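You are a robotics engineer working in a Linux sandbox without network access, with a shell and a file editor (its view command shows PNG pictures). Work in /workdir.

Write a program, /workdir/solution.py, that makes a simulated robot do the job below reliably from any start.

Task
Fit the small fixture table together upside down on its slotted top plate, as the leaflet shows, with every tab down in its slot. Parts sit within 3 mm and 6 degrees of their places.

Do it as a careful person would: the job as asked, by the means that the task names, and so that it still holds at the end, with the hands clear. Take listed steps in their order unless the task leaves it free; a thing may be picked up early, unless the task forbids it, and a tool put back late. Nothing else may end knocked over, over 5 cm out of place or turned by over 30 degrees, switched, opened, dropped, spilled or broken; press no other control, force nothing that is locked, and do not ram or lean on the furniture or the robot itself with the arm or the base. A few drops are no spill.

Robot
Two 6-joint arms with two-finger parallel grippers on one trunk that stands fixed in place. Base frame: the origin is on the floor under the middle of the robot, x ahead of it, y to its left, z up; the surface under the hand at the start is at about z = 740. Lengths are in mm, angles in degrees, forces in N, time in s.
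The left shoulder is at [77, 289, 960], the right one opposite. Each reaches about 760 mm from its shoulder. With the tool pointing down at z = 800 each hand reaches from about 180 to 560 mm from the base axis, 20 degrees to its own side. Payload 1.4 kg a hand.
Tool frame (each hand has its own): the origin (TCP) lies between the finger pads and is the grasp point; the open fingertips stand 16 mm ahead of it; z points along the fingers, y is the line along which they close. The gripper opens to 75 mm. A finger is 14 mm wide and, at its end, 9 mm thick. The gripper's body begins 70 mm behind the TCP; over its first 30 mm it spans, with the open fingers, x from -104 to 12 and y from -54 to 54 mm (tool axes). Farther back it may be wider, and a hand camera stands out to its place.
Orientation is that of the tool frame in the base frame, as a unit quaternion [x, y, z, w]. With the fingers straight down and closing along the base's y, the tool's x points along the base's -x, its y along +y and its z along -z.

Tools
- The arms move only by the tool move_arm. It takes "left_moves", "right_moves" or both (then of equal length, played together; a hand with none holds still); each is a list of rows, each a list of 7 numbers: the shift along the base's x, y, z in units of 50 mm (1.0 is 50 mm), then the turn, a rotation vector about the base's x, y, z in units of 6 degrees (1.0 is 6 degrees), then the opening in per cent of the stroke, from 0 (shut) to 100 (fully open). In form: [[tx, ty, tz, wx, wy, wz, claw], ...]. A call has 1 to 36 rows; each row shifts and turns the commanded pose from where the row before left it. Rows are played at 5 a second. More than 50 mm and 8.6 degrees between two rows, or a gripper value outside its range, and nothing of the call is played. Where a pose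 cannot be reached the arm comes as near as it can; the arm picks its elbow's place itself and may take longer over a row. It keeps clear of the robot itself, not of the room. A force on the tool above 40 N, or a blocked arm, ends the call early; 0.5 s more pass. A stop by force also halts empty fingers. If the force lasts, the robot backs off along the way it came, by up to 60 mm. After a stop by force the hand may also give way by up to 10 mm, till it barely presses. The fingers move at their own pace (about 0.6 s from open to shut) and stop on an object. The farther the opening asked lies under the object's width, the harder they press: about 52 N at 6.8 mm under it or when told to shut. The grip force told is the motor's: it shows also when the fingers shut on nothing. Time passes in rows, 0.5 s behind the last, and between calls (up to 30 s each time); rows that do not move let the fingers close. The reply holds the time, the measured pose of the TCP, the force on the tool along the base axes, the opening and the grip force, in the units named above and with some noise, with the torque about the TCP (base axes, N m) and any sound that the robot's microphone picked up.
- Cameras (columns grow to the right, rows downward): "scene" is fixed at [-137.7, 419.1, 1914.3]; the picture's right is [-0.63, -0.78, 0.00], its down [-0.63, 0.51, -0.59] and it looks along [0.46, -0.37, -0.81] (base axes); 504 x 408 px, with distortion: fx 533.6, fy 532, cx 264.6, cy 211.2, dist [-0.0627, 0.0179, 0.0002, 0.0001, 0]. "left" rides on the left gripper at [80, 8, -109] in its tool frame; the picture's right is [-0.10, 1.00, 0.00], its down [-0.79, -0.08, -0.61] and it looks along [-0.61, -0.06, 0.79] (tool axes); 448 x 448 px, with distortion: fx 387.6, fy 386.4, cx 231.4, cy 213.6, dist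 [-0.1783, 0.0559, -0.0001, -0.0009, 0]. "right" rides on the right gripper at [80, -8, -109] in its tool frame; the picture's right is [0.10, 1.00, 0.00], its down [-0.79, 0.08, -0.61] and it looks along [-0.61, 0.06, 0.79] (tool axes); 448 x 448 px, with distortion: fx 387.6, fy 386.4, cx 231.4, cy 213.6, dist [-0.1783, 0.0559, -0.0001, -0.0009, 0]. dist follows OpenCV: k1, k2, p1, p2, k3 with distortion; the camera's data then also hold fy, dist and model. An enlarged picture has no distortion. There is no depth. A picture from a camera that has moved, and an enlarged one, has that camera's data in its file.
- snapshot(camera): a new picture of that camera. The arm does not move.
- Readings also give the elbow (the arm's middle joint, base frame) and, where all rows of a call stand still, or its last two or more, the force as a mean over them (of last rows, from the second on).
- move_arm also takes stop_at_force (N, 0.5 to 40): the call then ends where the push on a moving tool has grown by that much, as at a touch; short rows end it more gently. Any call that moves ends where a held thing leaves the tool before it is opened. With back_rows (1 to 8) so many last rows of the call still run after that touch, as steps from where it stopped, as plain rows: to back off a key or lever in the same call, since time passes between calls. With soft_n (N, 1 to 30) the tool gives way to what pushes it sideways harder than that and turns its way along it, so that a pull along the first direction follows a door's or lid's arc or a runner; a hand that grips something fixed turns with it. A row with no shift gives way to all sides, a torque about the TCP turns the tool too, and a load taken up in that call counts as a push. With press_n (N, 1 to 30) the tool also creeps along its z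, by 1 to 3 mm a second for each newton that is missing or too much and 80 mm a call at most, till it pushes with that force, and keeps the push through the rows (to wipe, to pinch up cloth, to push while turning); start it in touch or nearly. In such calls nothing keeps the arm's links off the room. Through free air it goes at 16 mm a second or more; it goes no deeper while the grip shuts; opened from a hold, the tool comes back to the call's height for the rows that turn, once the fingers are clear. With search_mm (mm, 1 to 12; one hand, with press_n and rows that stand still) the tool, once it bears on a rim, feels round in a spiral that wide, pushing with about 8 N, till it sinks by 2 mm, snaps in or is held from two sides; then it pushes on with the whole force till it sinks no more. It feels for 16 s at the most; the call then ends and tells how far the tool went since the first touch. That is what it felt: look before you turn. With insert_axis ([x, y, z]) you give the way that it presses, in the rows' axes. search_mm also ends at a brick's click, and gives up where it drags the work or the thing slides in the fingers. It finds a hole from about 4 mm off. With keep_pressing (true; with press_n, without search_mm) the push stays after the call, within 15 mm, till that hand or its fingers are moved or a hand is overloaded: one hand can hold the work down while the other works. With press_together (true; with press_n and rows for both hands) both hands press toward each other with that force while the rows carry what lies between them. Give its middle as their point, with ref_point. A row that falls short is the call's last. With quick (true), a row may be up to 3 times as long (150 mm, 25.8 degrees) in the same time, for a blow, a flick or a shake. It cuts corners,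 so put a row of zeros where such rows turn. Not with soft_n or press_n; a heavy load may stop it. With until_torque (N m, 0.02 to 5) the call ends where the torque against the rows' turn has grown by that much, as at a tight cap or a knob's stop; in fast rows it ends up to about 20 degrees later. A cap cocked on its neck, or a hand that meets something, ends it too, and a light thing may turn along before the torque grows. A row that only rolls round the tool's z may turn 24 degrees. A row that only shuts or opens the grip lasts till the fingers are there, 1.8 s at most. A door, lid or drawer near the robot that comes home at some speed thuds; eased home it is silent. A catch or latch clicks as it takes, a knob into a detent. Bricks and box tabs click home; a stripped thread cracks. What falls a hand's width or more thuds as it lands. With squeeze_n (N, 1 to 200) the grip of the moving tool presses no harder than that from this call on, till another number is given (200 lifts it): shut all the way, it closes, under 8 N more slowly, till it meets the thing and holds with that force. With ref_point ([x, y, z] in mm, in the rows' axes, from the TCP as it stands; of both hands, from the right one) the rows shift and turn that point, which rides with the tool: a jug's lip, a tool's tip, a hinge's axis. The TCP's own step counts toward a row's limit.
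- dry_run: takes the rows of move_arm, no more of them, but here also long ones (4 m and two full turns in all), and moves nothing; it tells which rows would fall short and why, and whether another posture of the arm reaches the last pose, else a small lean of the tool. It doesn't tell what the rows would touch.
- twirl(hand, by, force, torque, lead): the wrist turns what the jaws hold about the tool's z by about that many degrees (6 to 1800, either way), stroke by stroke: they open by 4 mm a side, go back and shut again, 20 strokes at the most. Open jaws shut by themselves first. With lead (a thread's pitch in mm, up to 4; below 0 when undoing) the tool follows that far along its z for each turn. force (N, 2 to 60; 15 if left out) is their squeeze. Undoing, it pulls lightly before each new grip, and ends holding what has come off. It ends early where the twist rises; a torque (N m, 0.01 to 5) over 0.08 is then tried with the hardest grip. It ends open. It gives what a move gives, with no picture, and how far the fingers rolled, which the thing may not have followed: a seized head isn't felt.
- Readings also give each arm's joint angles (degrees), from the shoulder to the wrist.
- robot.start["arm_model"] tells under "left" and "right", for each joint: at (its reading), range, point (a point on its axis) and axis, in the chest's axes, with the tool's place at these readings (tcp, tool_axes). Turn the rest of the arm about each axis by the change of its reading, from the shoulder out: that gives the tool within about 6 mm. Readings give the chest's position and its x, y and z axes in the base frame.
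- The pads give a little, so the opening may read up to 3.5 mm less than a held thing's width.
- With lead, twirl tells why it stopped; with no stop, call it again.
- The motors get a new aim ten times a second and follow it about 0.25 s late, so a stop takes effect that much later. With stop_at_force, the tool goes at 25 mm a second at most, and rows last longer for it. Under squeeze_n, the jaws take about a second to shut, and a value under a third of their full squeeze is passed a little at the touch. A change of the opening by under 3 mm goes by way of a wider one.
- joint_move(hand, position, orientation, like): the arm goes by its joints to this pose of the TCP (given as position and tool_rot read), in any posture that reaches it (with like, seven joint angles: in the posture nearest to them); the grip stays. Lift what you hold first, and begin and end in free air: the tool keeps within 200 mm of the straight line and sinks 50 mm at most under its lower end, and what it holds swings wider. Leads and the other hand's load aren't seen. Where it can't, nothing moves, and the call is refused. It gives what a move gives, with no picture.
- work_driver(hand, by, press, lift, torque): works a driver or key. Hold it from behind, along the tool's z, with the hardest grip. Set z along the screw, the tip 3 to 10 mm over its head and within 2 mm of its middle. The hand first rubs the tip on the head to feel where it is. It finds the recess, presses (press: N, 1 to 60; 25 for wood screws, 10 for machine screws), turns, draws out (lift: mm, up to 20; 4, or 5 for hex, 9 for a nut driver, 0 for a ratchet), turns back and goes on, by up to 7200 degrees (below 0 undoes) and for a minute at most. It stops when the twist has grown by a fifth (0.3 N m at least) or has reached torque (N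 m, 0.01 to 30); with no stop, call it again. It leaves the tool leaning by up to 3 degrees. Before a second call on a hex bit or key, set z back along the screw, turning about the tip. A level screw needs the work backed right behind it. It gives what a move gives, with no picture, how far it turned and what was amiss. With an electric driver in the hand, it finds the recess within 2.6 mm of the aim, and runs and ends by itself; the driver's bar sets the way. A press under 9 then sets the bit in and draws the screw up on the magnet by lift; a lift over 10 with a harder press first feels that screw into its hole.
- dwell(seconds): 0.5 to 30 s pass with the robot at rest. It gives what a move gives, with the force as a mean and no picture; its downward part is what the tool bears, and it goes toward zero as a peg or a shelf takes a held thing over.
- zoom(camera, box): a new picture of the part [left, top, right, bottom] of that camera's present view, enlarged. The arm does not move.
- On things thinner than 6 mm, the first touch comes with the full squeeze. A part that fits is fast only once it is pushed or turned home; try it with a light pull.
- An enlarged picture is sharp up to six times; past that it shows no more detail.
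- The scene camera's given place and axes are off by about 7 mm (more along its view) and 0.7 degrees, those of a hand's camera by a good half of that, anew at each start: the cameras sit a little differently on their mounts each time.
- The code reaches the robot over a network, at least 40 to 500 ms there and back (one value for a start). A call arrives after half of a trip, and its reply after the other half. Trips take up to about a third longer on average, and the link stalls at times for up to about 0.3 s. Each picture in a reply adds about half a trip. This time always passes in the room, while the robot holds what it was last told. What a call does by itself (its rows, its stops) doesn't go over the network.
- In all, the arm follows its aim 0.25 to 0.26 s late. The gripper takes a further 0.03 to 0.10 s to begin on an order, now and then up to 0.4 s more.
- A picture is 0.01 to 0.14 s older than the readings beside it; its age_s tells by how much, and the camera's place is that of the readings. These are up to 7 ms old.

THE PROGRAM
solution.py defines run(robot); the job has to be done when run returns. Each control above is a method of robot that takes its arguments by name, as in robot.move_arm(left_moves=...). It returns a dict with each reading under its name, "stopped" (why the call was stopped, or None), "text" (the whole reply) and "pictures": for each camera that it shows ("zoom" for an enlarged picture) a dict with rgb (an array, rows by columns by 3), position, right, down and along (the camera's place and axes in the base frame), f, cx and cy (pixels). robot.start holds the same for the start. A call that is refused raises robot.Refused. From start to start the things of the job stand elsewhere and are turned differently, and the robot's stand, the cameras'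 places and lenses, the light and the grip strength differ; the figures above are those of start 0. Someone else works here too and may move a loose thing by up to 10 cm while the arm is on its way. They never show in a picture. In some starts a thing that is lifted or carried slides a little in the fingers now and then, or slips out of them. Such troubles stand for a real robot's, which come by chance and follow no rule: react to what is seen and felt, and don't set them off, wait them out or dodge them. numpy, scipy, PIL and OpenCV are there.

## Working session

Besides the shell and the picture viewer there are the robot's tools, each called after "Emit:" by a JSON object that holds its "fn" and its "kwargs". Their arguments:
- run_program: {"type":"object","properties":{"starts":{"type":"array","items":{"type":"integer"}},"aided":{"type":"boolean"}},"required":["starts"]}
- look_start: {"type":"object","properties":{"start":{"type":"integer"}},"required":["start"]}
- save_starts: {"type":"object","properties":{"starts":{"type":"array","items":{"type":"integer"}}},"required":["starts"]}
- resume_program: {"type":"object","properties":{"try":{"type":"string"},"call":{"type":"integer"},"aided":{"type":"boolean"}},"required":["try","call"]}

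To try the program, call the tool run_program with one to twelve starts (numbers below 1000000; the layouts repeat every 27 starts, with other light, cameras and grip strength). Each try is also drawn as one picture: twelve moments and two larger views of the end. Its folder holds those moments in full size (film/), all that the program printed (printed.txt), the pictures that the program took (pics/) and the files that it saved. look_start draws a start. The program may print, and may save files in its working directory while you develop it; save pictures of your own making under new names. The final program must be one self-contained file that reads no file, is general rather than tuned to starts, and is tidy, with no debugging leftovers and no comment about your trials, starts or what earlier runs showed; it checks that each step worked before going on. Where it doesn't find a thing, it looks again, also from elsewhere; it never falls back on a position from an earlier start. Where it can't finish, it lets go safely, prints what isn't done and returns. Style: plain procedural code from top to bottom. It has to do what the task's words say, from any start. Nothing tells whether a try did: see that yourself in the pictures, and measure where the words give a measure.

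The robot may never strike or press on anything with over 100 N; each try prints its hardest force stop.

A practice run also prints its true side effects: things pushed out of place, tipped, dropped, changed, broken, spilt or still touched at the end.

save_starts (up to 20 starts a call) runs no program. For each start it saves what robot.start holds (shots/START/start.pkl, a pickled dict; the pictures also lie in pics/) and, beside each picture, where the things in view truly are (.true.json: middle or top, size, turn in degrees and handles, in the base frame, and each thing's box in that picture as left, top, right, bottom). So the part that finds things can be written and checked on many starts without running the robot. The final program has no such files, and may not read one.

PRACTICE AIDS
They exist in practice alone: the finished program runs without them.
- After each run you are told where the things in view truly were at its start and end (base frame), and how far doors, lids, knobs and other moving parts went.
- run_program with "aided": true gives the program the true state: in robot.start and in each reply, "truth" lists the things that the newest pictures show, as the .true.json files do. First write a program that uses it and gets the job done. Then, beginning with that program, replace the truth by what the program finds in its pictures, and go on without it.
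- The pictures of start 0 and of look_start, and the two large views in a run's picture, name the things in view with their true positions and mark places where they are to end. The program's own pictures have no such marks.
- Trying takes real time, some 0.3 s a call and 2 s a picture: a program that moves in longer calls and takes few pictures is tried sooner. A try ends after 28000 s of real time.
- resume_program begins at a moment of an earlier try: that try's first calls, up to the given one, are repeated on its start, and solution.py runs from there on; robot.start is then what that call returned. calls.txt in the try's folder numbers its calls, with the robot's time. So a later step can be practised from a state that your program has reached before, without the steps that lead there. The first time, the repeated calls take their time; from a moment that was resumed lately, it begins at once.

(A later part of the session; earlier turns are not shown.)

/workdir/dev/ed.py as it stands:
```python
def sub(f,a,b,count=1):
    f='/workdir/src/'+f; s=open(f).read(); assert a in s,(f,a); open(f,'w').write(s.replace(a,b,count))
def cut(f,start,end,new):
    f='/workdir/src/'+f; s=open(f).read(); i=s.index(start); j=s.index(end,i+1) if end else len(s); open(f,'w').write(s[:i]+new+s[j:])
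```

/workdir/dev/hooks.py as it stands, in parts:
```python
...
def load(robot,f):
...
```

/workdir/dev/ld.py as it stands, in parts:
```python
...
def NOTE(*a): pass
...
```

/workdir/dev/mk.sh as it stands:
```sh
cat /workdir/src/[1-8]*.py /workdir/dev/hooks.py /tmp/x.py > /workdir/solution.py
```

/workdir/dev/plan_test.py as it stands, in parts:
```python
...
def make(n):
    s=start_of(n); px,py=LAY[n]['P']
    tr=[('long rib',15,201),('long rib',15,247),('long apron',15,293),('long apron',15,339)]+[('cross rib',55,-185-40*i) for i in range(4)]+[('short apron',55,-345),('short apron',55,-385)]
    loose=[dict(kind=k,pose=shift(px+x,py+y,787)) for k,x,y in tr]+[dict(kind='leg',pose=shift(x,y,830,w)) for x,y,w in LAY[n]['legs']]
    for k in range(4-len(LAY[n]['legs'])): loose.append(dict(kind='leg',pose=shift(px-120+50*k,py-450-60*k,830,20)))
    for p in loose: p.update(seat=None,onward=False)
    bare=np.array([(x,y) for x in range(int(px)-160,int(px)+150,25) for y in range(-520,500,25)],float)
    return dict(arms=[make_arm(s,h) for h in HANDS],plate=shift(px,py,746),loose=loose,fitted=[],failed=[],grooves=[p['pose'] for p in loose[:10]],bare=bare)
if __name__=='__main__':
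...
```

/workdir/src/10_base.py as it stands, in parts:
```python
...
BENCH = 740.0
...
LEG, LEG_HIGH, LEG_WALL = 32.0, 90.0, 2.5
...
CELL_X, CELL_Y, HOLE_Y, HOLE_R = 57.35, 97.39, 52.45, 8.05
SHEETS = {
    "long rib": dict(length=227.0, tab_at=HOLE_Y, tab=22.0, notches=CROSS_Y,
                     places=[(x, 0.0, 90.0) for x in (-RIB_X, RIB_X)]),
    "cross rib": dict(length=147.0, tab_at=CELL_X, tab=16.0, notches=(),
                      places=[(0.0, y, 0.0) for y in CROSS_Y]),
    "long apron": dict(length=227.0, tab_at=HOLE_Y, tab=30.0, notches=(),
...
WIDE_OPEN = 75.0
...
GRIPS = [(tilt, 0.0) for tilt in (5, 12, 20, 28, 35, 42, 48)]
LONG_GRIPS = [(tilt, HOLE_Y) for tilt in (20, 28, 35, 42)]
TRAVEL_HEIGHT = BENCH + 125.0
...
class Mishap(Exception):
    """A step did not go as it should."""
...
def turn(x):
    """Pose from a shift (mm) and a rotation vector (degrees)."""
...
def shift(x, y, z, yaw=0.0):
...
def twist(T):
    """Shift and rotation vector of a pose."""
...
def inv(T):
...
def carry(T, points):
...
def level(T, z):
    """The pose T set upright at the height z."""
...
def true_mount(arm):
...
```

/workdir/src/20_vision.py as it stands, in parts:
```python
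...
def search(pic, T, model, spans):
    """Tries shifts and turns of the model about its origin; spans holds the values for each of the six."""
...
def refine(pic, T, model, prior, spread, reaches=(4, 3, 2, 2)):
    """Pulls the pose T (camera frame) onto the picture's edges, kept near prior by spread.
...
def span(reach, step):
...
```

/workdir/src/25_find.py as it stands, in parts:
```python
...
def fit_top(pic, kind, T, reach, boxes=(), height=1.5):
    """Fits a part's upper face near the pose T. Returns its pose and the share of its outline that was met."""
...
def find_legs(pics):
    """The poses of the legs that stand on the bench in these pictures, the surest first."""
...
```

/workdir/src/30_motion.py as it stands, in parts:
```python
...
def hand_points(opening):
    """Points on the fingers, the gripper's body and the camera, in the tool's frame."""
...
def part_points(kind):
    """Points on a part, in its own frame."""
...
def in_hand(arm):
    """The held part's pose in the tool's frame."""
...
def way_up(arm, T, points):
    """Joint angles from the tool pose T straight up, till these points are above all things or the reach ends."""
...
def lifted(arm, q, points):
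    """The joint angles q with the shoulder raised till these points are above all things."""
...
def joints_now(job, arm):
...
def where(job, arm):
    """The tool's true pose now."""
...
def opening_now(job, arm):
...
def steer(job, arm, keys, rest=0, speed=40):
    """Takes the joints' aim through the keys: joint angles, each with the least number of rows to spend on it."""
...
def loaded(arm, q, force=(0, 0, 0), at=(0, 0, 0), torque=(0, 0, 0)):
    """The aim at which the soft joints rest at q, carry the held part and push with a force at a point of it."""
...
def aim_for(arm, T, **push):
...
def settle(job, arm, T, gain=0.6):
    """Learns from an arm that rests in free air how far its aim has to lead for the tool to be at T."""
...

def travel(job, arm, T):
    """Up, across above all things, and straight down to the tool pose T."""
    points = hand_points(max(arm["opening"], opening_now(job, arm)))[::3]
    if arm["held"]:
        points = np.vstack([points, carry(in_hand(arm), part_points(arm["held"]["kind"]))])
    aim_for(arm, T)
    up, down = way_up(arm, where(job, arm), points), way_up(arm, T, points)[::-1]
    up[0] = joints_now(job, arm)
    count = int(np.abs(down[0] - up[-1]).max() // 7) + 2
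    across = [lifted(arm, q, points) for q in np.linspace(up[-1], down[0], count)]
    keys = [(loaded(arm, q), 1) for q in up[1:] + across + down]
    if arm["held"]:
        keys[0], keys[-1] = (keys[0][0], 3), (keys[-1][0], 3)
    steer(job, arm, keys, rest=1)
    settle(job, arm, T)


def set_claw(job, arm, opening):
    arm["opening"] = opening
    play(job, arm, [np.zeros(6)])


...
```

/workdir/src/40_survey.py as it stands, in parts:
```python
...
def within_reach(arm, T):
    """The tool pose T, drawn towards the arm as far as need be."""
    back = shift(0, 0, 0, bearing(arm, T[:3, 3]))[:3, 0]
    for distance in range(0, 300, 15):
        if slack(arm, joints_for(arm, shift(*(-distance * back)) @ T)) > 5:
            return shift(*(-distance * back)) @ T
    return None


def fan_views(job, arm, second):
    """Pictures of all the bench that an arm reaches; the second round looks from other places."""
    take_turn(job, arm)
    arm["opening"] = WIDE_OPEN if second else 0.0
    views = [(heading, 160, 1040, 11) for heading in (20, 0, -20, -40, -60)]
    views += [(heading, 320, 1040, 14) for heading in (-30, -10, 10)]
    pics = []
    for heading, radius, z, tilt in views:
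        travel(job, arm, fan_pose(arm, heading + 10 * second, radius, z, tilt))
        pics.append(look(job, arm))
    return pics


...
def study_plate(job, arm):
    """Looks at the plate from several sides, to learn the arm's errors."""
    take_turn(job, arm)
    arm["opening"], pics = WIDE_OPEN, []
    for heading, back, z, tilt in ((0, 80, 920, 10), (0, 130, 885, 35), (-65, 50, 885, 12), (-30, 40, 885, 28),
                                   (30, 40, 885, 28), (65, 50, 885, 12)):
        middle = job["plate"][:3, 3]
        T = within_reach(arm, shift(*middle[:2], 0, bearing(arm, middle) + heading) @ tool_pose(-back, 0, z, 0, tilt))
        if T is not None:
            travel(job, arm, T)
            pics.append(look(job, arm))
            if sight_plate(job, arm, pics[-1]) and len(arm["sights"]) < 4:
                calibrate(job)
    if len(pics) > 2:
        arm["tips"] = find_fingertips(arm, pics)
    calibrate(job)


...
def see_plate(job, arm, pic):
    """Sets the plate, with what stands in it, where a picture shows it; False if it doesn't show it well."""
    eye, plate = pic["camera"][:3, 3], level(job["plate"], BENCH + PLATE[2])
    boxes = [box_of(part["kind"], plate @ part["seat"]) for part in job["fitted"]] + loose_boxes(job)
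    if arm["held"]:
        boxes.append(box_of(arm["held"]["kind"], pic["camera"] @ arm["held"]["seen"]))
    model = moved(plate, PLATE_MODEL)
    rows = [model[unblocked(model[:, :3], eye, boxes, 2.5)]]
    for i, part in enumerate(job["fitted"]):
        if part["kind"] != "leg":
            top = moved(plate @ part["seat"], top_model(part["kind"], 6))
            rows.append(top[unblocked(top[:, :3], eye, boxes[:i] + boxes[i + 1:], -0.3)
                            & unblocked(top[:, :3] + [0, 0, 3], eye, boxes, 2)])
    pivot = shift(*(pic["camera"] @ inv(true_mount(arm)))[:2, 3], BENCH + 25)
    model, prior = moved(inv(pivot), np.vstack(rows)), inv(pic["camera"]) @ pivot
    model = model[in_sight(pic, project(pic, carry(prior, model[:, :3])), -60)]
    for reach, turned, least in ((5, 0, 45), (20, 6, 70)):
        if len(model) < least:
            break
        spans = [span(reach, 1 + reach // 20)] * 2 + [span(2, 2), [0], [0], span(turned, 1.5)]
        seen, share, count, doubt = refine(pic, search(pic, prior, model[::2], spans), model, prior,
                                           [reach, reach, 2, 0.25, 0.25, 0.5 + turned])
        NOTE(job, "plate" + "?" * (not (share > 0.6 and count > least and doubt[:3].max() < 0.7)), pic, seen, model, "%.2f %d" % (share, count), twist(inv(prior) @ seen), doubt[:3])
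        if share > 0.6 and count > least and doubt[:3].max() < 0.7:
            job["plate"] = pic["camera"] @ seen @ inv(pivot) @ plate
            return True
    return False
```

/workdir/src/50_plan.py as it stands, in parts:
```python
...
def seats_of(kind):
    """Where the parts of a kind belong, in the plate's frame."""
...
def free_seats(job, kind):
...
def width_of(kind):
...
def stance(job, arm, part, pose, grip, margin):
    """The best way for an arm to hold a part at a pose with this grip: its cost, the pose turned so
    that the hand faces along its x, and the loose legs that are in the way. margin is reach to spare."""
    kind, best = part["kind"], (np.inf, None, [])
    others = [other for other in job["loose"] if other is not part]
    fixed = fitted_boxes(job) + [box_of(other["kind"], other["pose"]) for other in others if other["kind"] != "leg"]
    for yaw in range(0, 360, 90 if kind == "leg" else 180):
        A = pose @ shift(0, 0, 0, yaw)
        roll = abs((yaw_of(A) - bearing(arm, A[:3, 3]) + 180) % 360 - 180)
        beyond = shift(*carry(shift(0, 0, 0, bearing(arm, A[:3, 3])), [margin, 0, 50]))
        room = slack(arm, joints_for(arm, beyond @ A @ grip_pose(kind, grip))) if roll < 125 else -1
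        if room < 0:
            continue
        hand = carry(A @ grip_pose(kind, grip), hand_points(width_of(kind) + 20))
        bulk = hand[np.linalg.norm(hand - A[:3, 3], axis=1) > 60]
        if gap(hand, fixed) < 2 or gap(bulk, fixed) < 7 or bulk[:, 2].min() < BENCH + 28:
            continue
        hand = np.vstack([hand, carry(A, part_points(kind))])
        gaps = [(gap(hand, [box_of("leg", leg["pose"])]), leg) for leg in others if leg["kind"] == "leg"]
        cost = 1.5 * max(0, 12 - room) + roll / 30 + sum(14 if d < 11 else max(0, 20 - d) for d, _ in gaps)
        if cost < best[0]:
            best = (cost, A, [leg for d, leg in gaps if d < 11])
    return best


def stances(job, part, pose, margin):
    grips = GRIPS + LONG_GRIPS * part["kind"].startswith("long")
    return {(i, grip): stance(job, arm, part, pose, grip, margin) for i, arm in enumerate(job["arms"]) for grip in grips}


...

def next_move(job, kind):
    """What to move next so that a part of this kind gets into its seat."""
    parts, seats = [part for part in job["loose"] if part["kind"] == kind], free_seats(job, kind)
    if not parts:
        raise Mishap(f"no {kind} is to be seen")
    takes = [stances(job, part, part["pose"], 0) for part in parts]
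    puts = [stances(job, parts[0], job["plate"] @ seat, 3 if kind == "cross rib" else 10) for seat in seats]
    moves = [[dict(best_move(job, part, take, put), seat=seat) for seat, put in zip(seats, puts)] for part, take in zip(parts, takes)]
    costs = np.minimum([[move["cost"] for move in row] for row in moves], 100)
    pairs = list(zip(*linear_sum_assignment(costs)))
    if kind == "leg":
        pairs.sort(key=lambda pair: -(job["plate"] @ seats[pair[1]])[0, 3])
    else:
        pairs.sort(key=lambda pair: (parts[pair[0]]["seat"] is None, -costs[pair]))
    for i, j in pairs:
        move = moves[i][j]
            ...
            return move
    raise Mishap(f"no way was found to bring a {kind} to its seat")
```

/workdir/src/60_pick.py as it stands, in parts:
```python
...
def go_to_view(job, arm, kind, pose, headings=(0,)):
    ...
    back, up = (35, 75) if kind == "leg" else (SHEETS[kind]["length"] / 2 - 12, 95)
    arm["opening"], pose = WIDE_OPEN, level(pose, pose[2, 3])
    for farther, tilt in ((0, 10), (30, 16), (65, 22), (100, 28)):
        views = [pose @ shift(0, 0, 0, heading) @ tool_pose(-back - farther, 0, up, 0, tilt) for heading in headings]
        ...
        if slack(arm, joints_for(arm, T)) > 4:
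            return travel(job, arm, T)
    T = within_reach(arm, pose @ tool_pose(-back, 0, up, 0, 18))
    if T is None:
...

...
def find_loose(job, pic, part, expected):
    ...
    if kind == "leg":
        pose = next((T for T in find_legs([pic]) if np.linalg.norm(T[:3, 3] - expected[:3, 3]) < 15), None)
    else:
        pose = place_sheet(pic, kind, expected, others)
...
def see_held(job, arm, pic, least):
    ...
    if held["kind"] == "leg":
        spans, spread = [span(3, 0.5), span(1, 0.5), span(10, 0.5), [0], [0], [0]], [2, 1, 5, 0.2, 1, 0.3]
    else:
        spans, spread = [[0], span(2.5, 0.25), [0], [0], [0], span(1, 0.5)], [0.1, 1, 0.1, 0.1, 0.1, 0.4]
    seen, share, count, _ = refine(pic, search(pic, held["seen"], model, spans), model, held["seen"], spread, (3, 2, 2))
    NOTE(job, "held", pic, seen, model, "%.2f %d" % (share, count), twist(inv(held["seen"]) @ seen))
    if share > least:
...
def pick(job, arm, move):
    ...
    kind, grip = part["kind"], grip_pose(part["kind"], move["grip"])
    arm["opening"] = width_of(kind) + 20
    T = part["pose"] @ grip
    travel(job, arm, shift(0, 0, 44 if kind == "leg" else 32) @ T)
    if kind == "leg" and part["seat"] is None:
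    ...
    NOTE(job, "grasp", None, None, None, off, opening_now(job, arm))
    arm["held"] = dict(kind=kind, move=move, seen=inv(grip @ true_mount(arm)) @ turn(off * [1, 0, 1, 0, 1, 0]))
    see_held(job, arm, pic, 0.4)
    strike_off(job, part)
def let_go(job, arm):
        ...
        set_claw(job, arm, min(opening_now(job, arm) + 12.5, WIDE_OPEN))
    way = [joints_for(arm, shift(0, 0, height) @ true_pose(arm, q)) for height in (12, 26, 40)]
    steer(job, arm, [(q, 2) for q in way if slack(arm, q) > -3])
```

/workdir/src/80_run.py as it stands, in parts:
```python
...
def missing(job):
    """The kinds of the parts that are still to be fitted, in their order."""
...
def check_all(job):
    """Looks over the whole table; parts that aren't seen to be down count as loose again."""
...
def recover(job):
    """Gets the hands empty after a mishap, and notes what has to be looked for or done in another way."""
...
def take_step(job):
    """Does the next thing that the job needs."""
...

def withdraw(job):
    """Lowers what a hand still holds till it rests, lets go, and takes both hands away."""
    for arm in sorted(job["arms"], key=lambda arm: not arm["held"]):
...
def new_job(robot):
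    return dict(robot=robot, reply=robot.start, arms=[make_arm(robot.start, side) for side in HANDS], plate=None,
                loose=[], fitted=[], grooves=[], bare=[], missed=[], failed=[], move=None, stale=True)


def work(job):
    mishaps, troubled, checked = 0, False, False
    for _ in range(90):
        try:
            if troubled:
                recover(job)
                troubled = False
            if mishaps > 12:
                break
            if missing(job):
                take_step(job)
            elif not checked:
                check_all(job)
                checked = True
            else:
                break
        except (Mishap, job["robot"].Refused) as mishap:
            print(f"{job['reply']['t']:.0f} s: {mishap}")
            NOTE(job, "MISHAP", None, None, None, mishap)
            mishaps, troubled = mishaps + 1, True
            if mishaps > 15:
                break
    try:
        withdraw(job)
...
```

View /workdir/view/a.png

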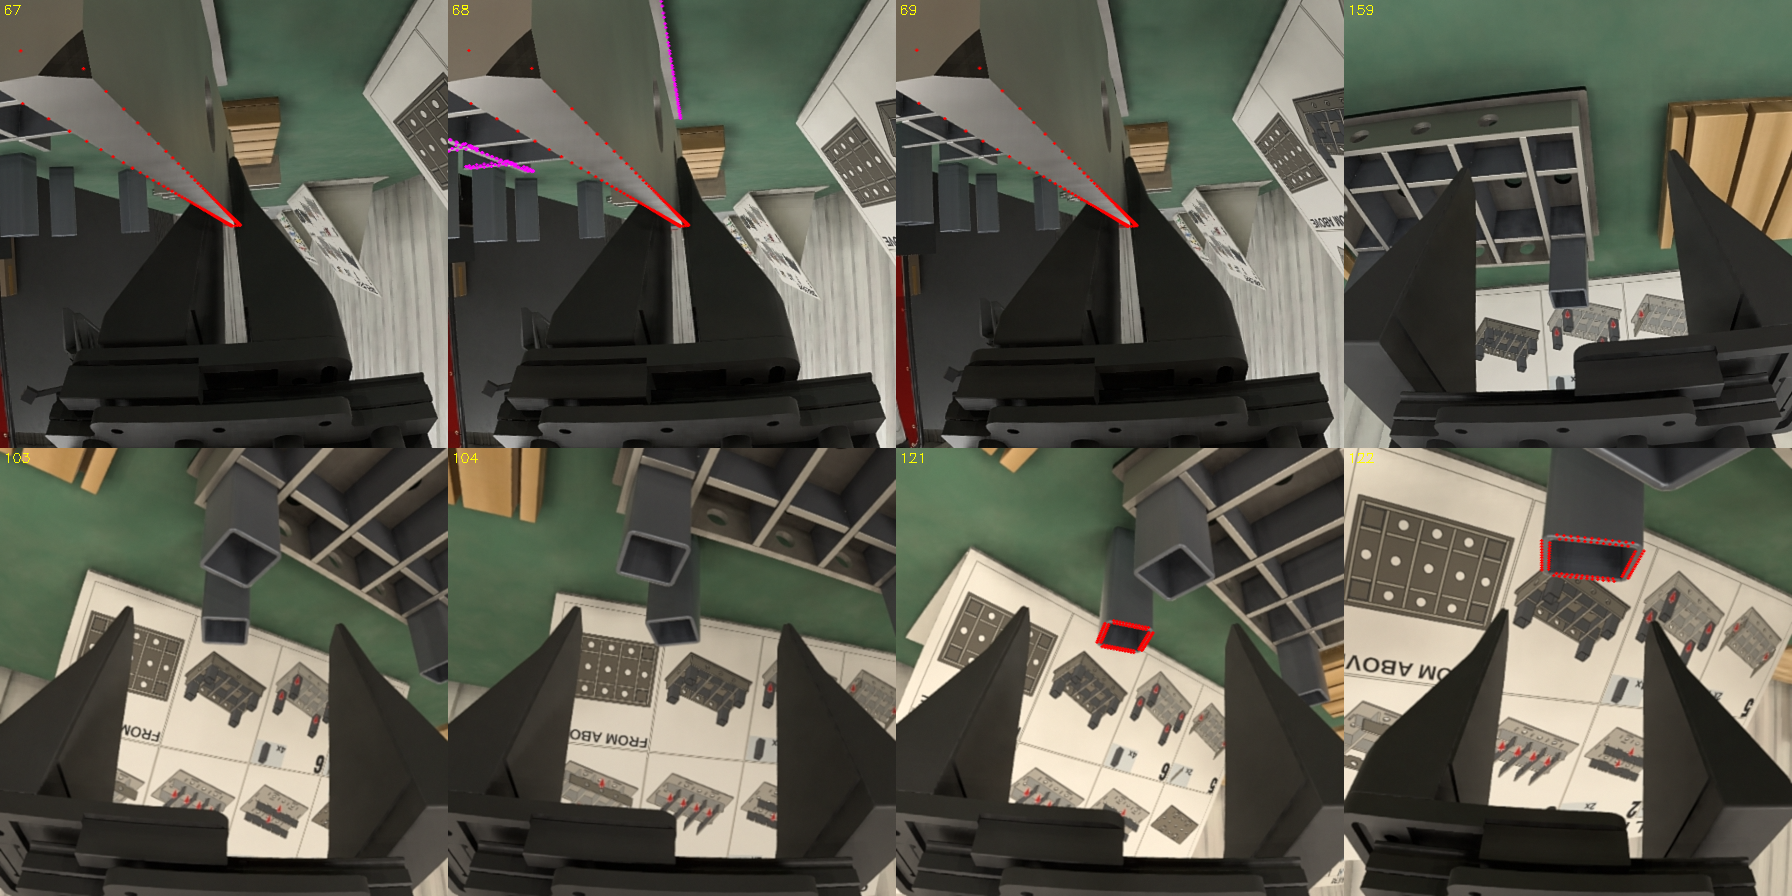

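```bash
cd /workdir; python3 - <<'E'
exec(open('dev/ed.py').read())
cut('30_motion.py','def travel(job, arm, T):','def set_claw','''def travel(job, arm, T, opening=None):
    """Up, across above all things, and straight down to the tool pose T; the fingers take a new opening up there."""
    opening = arm["opening"] if opening is None else opening
    points = hand_points(max(opening, opening_now(job, arm)))[::3]
    if arm["held"]:
        points = np.vstack([points, carry(in_hand(arm), part_points(arm["held"]["kind"]))])
    aim_for(arm, T)
    up, down = way_up(arm, where(job, arm), points), way_up(arm, T, points)[::-1]
    up[0] = joints_now(job, arm)
    count = int(np.abs(down[0] - up[-1]).max() // 7) + 2
    across = [lifted(arm, q, points) for q in np.linspace(up[-1], down[0], count)]
    keys = [(loaded(arm, q), 1) for q in up[1:] + across + down]
    if arm["held"]:
        keys[0], keys[-1] = (keys[0][0], 3), (keys[-1][0], 3)
    if opening != arm["opening"] and len(up) > 1:
        steer(job, arm, keys[:len(up)])
        keys = keys[len(up):]
    arm["opening"] = opening
    steer(job, arm, keys, rest=1)
    settle(job, arm, T)


''')
sub('40_survey.py','''    arm["opening"] = WIDE_OPEN if second else 0.0
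''','')
sub('40_survey.py','''radius, z, tilt))
''','''radius, z, tilt), WIDE_OPEN if second else 0.0)
''')
sub('40_survey.py','''    arm["opening"], pics = WIDE_OPEN, []
''','''    pics = []
''')
sub('40_survey.py','''            travel(job, arm, T)
''','''            travel(job, arm, T, WIDE_OPEN)
''')
sub('40_survey.py','[reach, reach, 2, 0.25','[reach, reach, 1.3, 0.25')
sub('40_survey.py','doubt[:3].max() < 0.7','doubt[:3].max() < 1.1',2)
sub('60_pick.py','''    arm["opening"], pose = WIDE_OPEN, level(pose, pose[2, 3])
''','''    pose = level(pose, pose[2, 3])
''')
sub('60_pick.py','return travel(job, arm, T)','return travel(job, arm, T, WIDE_OPEN)',2)
sub('60_pick.py','''    arm["opening"] = width_of(kind) + 20
''','')
sub('60_pick.py','''44 if kind == "leg" else 32) @ T)''','''44 if kind == "leg" else 32) @ T, width_of(kind) + 20)''')
sub('60_pick.py','(12, 26, 40)','(12, 26, 40, 52)')
sub('80_run.py','''            arm["opening"] = WIDE_OPEN
            travel(job, arm, T)
''','''            travel(job, arm, T, WIDE_OPEN)
''')
sub('60_pick.py','''        pose = next((T for T in find_legs([pic]) if np.linalg.norm(T[:3, 3] - expected[:3, 3]) < 15), None)
''','''        fits = [fit_top(pic, kind, expected @ shift(0, 0, 0, yaw), 8, others) for yaw in (-12, 0, 12)]
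        fit, share = max(fits, key=lambda fit: fit[1])
        poses = [level(fit, BENCH + LEG_HIGH)] if share > 0.7 else find_legs([pic])
        pose = next((T for T in poses if np.linalg.norm(T[:3, 3] - expected[:3, 3]) < 15), None)
''')
sub('60_pick.py','''[span(3, 0.5), span(1, 0.5), span(10, 0.5), [0], [0], [0]], [2, 1, 5, 0.2, 1, 0.3]''','''[span(1, 0.5), span(1, 0.5), span(12, 0.5), [0], [0], [0]], [0.7, 0.7, 5, 0.2, 0.3, 0.3]''')
sub('60_pick.py','''    seen, share, count, _ = refine(pic, search(pic, held["seen"], model, spans), model, held["seen"], spread, (3, 2, 2))
''','''    prior = held["taken"] if held["kind"] == "leg" else held["seen"]
    seen, share, count, _ = refine(pic, search(pic, prior, model, spans), model, prior, spread, (3, 2, 2))
''')
sub('60_pick.py','twist(inv(held["seen"]) @ seen))','twist(inv(prior) @ seen))')
sub('60_pick.py','''    arm["held"] = dict(kind=kind, move=move, seen=inv(grip @ true_mount(arm)) @ turn(off * [1, 0, 1, 0, 1, 0]))
''','''    seen = inv(grip @ true_mount(arm)) @ turn(off * [1, 0, 1, 0, 1, 0])
    arm["held"] = dict(kind=kind, move=move, taken=seen, seen=seen)
''')
sub('10_base.py','''LONG_GRIPS = [(tilt, HOLE_Y) for tilt in (20, 28, 35, 42)]''','''LONG_GRIPS = GRIPS[:5] + [(tilt, HOLE_Y) for tilt in (20, 28, 35, 42, 48)]''')
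sub('50_plan.py','''GRIPS + LONG_GRIPS * part["kind"].startswith("long")''','''LONG_GRIPS if part["kind"].startswith("long") else GRIPS''')
sub('50_plan.py','''    pairs = list(zip(*linear_sum_assignment(costs)))
    if kind == "leg":
        pairs.sort(key=lambda pair: -(job["plate"] @ seats[pair[1]])[0, 3])
    else:
        pairs.sort(key=lambda pair: (parts[pair[0]]["seat"] is None, -costs[pair]))
''','''    if kind == "leg":  # far cells first, and for them first the legs that stand behind the plate
        behind = np.array([part["pose"][0, 3] > job["plate"][0, 3] + 40 for part in parts])
        far = np.array([(job["plate"] @ seat)[0, 3] > job["plate"][0, 3] for seat in seats])
        pairs = sorted(zip(*linear_sum_assignment(costs + 25 * np.outer(behind, ~far))),
                       key=lambda pair: (not far[pair[1]], not behind[pair[0]], -costs[pair]))
    else:
        pairs = sorted(zip(*linear_sum_assignment(costs)), key=lambda pair: (parts[pair[0]]["seat"] is None, -costs[pair]))
''')
cut('80_run.py','def work(job):','''    try:
        withdraw''','''def work(job):
    setbacks, troubled, checked = [], False, False
    for _ in range(90):
        try:
            if troubled:
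                recover(job)
                troubled = False
            if setbacks.count(len(job["fitted"])) > 4:
                break
            if missing(job):
                take_step(job)
            elif not checked:
                check_all(job)
                checked = True
            else:
                break
        except (Mishap, job["robot"].Refused) as mishap:
            print(f"{job['reply']['t']:.0f} s: {mishap}")
            NOTE(job, "MISHAP", None, None, None, mishap)
            setbacks, troubled = setbacks + [len(job["fitted"])], True
            if setbacks.count(len(job["fitted"])) > 7:
                break
''')
E
grep -n 'arm\["opening"\] *=[^=]\|arm\["opening"\],' src/*.py; sh dev/mk.sh; python3 -c "import solution"
(python3 dev/plan_test.py 0 1 2 3 4 5 6 7 8 9 10 11 12 13 > /tmp/p1.txt &  python3 dev/plan_test.py 14 15 16 17 18 19 20 21 22 23 24 25 26 > /tmp/p2.txt; wait); cat /tmp/p1.txt /tmp/p2.txt
```

```text
src/30_motion.py:138:    arm["opening"] = opening
src/30_motion.py:144:    arm["opening"] = opening
Still running in the background as job /tmp/bash_jobs.1000/d11c76693549 (pid 5433).
```

```bash
cat /tmp/p1.txt /tmp/p2.txt | cut -c1-230
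```

```text
0 (489.0, 10.0) L35(6) L20(2) | R35(6) R12(3) R12(3) R20(1) | L42o(30) L20(1) | R48(28) R12(3) | R28(3) L28(3) R35(6) R20(1) | leaf 99 28s
1 (439.0, 160.0) L20(2) L20(2) | *lR20(0)>379,-345 *lL20(1)>279,-170 *lR20(1)>279,155 *lL20(1)>279,280 L20(7) R35(6) L28(4) R20(2) | L20(3) L20(2) | *sR20(27)>439,43 L12(3) R20(1) | R35(6) L20(0) R20(2) L20(1) | leaf 99 65s
2 (389.0, 60.0) L20(2) L20(1) | R12(4) R12(4) R28(4) R20(2) | L20(2) L20(2) | R42(18) R12(3) | L20(1) R20(1) R20(1) L20(1) | leaf 99 23s
3 (439.0, 110.0) L20(2) L20(2) | *cR12(30)>439,31 L12(4) *lR20(9)>279,180 *lL20(0)>354,305 R20(15) R35(6) R12(4) | L20(2) L20(2) | *sR12(30)>439,-6 L12(4) R12(3) | L20(1) L20(0) R20(10) L20(1) | leaf 99 61s
4 (439.0, 60.0) L20(2) L20(2) | R35(8) R20(2) R20(1) R20(1) | L20(2) L20(2) | *sR20(25)>439,-56 L20(2) R20(1) | R20(1) L20(1) R35(7) R20(1) | leaf 99 22s
5 (389.0, 110.0) L20(2) L20(1) | R28(4) R20(2) R20(2) L20(2) | L20(2) L20(2) | *sR20(25)>444,-75 L20(1) R20(1) | L20(1) R20(2) R20(2) L20(1) | leaf 99 22s
6 (439.0, 110.0) L20(2) L20(2) | R35(6) L35(6) R20(2) R20(1) | L20(2) L20(2) | *sR20(25)>439,-6 L20(1) R20(1) | R28(13) R20(2) FAIL no way was found to bring a leg to its seat leaf 99 178s
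7 (489.0, 10.0) L35(6) L20(2) | R35(6) R20(5) R12(3) R12(3) | L42o(30) L20(1) | *lR20(0)>329,-345 R48(28) R12(3) | R35(5) *lR20(31)>329,55 L20(2) R35(6) R20(1) | leaf 99 69s
8 (439.0, 160.0) L20(2) L20(2) | *lL20(1)>279,-120 *lR20(1)>279,-270 R35(6) L28(4) R20(2) L20(1) | L20(3) L20(2) | *sR12(27)>494,-25 R20(1) L20(1) | R35(6) L20(1) L42(17) R20(1) | leaf 99 55s
9 (489.0, 60.0) L28(4) L20(2) | *cR28(27)>489,33 L20(1) *lR20(1)>329,-395 R35(6) R12(3) R20(1) | L35o(20) L20(2) | *sR12(43)>489,-56 *lR20(1)>379,-195 L28(4) R20(1) | L35(6) R28(4) R42(17) R20(2) | leaf 99 52s
10 (389.0, 60.0) L20(2) L20(1) | R12(4) R12(4) R12(4) R28(4) | L20(2) L20(2) | *sR12(28)>389,-56 L20(2) R20(1) | L28(3) R20(1) R20(1) L20(1) | leaf 75 34s
11 (439.0, 60.0) L20(2) L20(2) | *lL20(1)>304,255 R35(8) R20(5) R12(4) R20(1) | L35(6) L20(2) | *lR20(1)>329,-195 *sR12(34)>439,-56 L12(4) R12(3) | R35(5) L20(0) R20(2) L20(1) | leaf 99 56s
12 (439.0, 60.0) L20(2) L20(2) | R35(8) R20(2) R20(1) R20(1) | L20(2) L20(1) | *sR12(27)>439,-56 L20(2) R20(1) | L35(7) R20(2) FAIL no way was found to bring a leg to its seat leaf 99 63s
13 (439.0, 160.0) L20(2) L20(2) | *lL20(1)>279,-195 *lL20(1)>279,230 *lL20(0)>304,330 L20(8) R20(7) R35(6) L28(4) | L20(3) L20(2) | *sR12(28)>439,43 L20(2) R12(4) | L20(1) L20(0) L20(1) R20(1) | leaf 99 54s
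14 (439.0, -40.0) L28(4) L20(2) | R12(3) R12(3) R20(1) R20(1) | L35(10) L20(1) | R20(2) R20(1) | R48(27) L20(1) R20(2) R20(2) | leaf 99 31s
15 (439.0, 110.0) L20(2) L20(2) | R35(6) L35(6) R20(5) R12(4) | L20(2) L20(2) | *sR12(30)>439,-6 L12(4) R12(3) | R28(3) L20(0) R20(2) L20(1) | leaf 99 27s
16 (439.0, 10.0) L20(2) L20(2) | R12(3) R12(3) R20(2) R20(1) | *lR20(1)>379,-220 L35(6) L20(1) | *lR20(0)>279,-395 R35(6) R12(3) | R20(2) L20(1) R20(1) R20(1) | leaf 99 42s
17 (439.0, 60.0) L20(2) L20(2) | R35(8) R12(4) R12(4) R20(2) | L20(2) L20(2) | *sR12(27)>439,-56 L20(2) R12(3) | L35(5) R20(1) R35(6) R20(2) | leaf 99 27s
18 (489.0, 10.0) L20(6) L35(6) | *lL20(1)>329,205 R35(6) R20(1) R20(1) R20(1) | L42o(30) L20(1) | R48(28) R12(3) | R20(2) L20(1) R35(8) R20(1) | leaf 99 44s
19 (389.0, 60.0) L20(1) L20(1) | R28(4) R12(4) R20(2) R20(1) | L20(2) L20(2) | R42(22) R12(3) | R20(2) L20(2) R28(3) R20(1) | leaf 93 24s
20 (439.0, 60.0) L20(2) L20(1) | *lR20(1)>329,-420 R35(8) R12(3) R20(1) R20(1) | L20(5) L20(2) | *sR12(39)>439,-56 L12(4) R12(3) | R20(1) L20(1) R35(5) R20(2) | leaf 99 30s
21 (439.0, 10.0) L20(2) L20(2) | R12(3) R12(3) R20(2) R20(1) | L35(13) L20(1) | *lR20(1)>554,-495 R35(6) R20(1) | L35(9) R20(1) R20(2) R20(2) | leaf 99 26s
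22 (489.0, 110.0) L20(2) L20(2) | R48(28) L42(17) R35(6) R20(5) | L35(11) L20(2) | *sR20(32)>489,-6 L12(5) R20(5) | R42(17) L28(2) R20(2) L20(1) | leaf 99 26s
23 (489.0, 10.0) L35(6) L20(2) | R35(13) R12(3) R12(3) R20(1) | L42o(30) L20(1) | R48(28) R12(3) | L28(3) R20(2) R20(2) L20(2) | leaf 99 26s
24 (439.0, 10.0) L20(2) L20(2) | R12(3) R20(3) R20(1) R20(1) | L35(6) L20(1) | R35(8) R12(3) | L20(2) R20(1) R20(2) R20(1) | leaf 99 30s
25 (389.0, 60.0) L20(2) L20(1) | R12(4) R12(4) R28(4) R20(1) | L20(2) L20(2) | R42(18) R5(8) | R20(1) L20(2) R20(2) L20(1) | leaf 99 39s
26 (489.0, 110.0) L20(2) L20(2) | *lR20(1)>329,-295 R48(28) *lL20(1)>329,230 *cR28(30)>489,31 L12(3) R35(6) R20(1) | L35(10) L20(2) | *sR20(38)>489,-6 L12(4) R20(7) | R35(5) L20(0) L20(1) R20(1) | leaf 99 82s
```

```bash
cd /workdir; python3 -c "
import pickle,numpy as np
L=pickle.load(open('dev/layouts.pkl','rb'))
for n in range(27): print(n,L[n]['P'],[(int(x-L[n]['P'][0]),int(y-L[n]['P'][1]),int(w)%90) for x,y,w in L[n]['legs']])
"
```

```text
0 (489.0, 10.0) [(-33, -469, 81), (104, -502, 80), (-117, -163, 42), (-66, -292, 30)]
1 (439.0, 160.0) [(-126, -92, 60), (-68, -317, 38), (-106, -207, 22), (-156, -422, 72)]
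2 (389.0, 60.0) [(-39, -468, 48), (-93, -195, 11), (-146, -263, 23), (-69, -409, 75)]
3 (439.0, 110.0) [(-70, -227, 4), (-132, -10, 21), (-150, -69, 42), (-71, -172, 28)]
4 (439.0, 60.0) [(-103, -511, 77), (83, -484, 89), (-147, -185, 14)]
5 (389.0, 110.0) [(-144, -416, 52), (163, -11, 89), (-29, -535, 29), (-150, -183, 59)]
6 (439.0, 110.0) [(-49, -451, 38), (-134, -440, 11)]
7 (489.0, 10.0) [(123, -65, 32), (-89, -412, 1), (-77, -306, 8), (-106, -247, 76)]
8 (439.0, 160.0) [(-75, -405, 51), (16, -489, 15), (-78, -256, 85), (-151, -108, 33)]
9 (489.0, 60.0) [(-66, -215, 53), (-154, -359, 63), (-120, -102, 5), (-76, -424, 45)]
10 (389.0, 60.0) [(-79, -232, 16), (-2, -484, 89), (-148, -300, 88), (-102, -391, 68)]
11 (439.0, 60.0) [(128, -77, 17), (-148, 20, 67), (-51, -179, 85), (-167, -111, 47)]
12 (439.0, 60.0) [(161, -44, 60), (-88, -406, 0)]
13 (439.0, 160.0) [(-92, -227, 8), (-69, -346, 29), (-73, -165, 1), (-162, -53, 83)]
14 (439.0, -40.0) [(-154, -55, 40), (-155, -179, 85), (-104, -465, 2), (233, -403, 50)]
15 (439.0, 110.0) [(-153, -110, 40), (-170, -190, 76), (-67, -316, 72), (-155, -352, 23)]
16 (439.0, 10.0) [(-71, -392, 73), (-125, -47, 79), (-146, -124, 15), (-149, -323, 35)]
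17 (439.0, 60.0) [(-72, -367, 9), (-8, -481, 49), (-65, -245, 7), (-81, -451, 7)]
18 (489.0, 10.0) [(-128, 19, 36), (-118, -496, 35), (-101, -416, 5), (44, -480, 24)]
19 (389.0, 60.0) [(-172, -111, 72), (-83, -324, 13), (30, -503, 35), (-76, -439, 89)]
20 (439.0, 60.0) [(-91, -232, 55), (-98, -322, 48), (-128, -86, 23), (-166, -382, 87)]
21 (439.0, 10.0) [(133, -44, 55), (-104, -270, 36), (-125, -190, 63), (92, -438, 13)]
22 (489.0, 110.0) [(125, -123, 14), (-135, -304, 26), (-50, -442, 51), (-168, -93, 20)]
23 (489.0, 10.0) [(-146, -123, 89), (-94, -308, 53), (-137, -210, 42), (-162, -345, 56)]
24 (439.0, 10.0) [(-121, -174, 68), (-154, -442, 28), (-99, -327, 19), (-49, -487, 48)]
25 (389.0, 60.0) [(-133, -398, 35), (-165, -15, 75), (-66, -175, 42), (-158, -311, 83)]
26 (489.0, 110.0) [(-147, -229, 86), (-149, -79, 24), (-71, -374, 4), (-76, -286, 70)]
```

```bash
cd /workdir; cat > /tmp/t.py <<'E'
import sys; sys.argv=['x']
exec(open('/workdir/dev/plan_test.py').read())
job=make(12)
job['loose']=[p for p in job['loose'] if p['kind']=='leg']
job['fitted']=[dict(kind=k,seat=s) for k in SHEETS for s in seats_of(k)]
for k in range(6):
    try: m=next_move(job,'leg')
    except Mishap as e:
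        print(e)
        for p in job['loose']:
            print(p['pose'][:2,3],{k:(round(v[0]),len(v[2])) for k,v in stances(job,p,p['pose'],0).items() if v[0]<np.inf})
        for s in free_seats(job,'leg'):
            print(s[:2,3],{k:(round(v[0]),len(v[2])) for k,v in stances(job,p,job['plate']@s,10).items() if v[0]<np.inf})
        break
    p=m['part']; print(p['pose'][:2,3],m['goal'][:2,3],m['arm']['side'],m['grip'],m['cost'])
    if m['seat'] is None or m['onward']: p.update(pose=m['goal'],seat=m['seat'],onward=m['onward'])
    else: job['loose']=[o for o in job['loose'] if o is not p]; job['fitted'].append(dict(p,seat=m['seat']))
    if not job['loose']: break
E
python3 /tmp/t.py
```

```text
[600.  16.] [496.35 157.39] left (35, 0.0) 7.294983580296164
[ 369. -450.] [496.35 -37.39] right (20, 0.0) 2.504088064146245
no way was found to bring a leg to its seat
[ 351. -346.] {(1, (5, 0.0)): (14, 1), (1, (12, 0.0)): (14, 1), (1, (20, 0.0)): (14, 1), (1, (28, 0.0)): (14, 1), (1, (35, 0.0)): (14, 1), (1, (42, 0.0)): (14, 1), (1, (48, 0.0)): (14, 1)}
[ 319. -390.] {(1, (5, 0.0)): (15, 1), (1, (12, 0.0)): (15, 1), (1, (20, 0.0)): (15, 1), (1, (28, 0.0)): (15, 1), (1, (35, 0.0)): (15, 1), (1, (42, 0.0)): (15, 1), (1, (48, 0.0)): (15, 1)}
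[-57.35 -97.39] {(0, (5, 0.0)): (1, 0), (0, (12, 0.0)): (1, 0), (0, (20, 0.0)): (1, 0), (0, (28, 0.0)): (1, 0), (0, (35, 0.0)): (1, 0), (0, (42, 0.0)): (1, 0), (0, (48, 0.0)): (1, 0), (1, (5, 0.0)): (1, 0), (1, (12, 0.0)): (1, 0), (1, (20, 0.0)): (1, 0), (1, (28, 0.0)): (1, 0), (1, (35, 0.0)): (1, 0), (1, (42, 0.0)): (1, 0), (1, (48, 0.0)): (1, 0)}
[-57.35  97.39] {(0, (5, 0.0)): (1, 0), (0, (12, 0.0)): (1, 0), (0, (20, 0.0)): (1, 0), (0, (28, 0.0)): (1, 0), (0, (35, 0.0)): (1, 0), (0, (42, 0.0)): (1, 0), (0, (48, 0.0)): (1, 0), (1, (28, 0.0)): (9, 0), (1, (35, 0.0)): (1, 0), (1, (42, 0.0)): (1, 0), (1, (48, 0.0)): (1, 0)}
```

```bash
cd /workdir; python3 - <<'E'
exec(open('dev/ed.py').read())
sub('50_plan.py','sum(14 if d < 11 else max(0, 20 - d) for d, _ in gaps)','sum(14 if d < job["berth"] else min(max(0, 20 - d), 13) for d, _ in gaps)')
sub('50_plan.py','if d < 11])','if d < job["berth"]])')
sub('50_plan.py','''def next_move(job, kind):
    """What to move next so that a part of this kind gets into its seat."""
    parts, seats = [part for part in job["loose"] if part["kind"] == kind], free_seats(job, kind)
    if not parts:
        raise Mishap(f"no {kind} is to be seen")
''','''def plan_move(job, kind):
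    """What to move next so that a part of this kind gets into its seat, or None."""
    parts, seats = [part for part in job["loose"] if part["kind"] == kind], free_seats(job, kind)
''')
sub('50_plan.py','''    raise Mishap(f"no way was found to bring a {kind} to its seat")''','''    return None


def next_move(job, kind):
    """The next move for a kind of part; the hand passes loose legs more closely only if it has to."""
    if all(part["kind"] != kind for part in job["loose"]):
        raise Mishap(f"no {kind} is to be seen")
    for job["berth"] in (11, 5, 1):
        move = plan_move(job, kind)
        if move:
            return move
    raise Mishap(f"no way was found to bring a {kind} to its seat")''')
sub('80_run.py','move=None,','berth=11, move=None,')
E
sed -i 's/failed=\[\]/failed=[],berth=11/' dev/plan_test.py; python3 /tmp/t.py; sh dev/mk.sh; python3 -c "import solution"
```

```text
[600.  16.] [496.35 157.39] left (35, 0.0) 7.294983580296164
[ 369. -450.] [496.35 -37.39] right (20, 0.0) 2.504088064146245
[ 351. -346.] [ 404. -295.] right (20, 0.0) 13.672455513140712
[ 319. -390.] [381.65 157.39] right (35, 0.0) 6.976782763784467
[ 404. -295.] [381.65 -37.39] right (20, 0.0) 1.3345061182906695
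```

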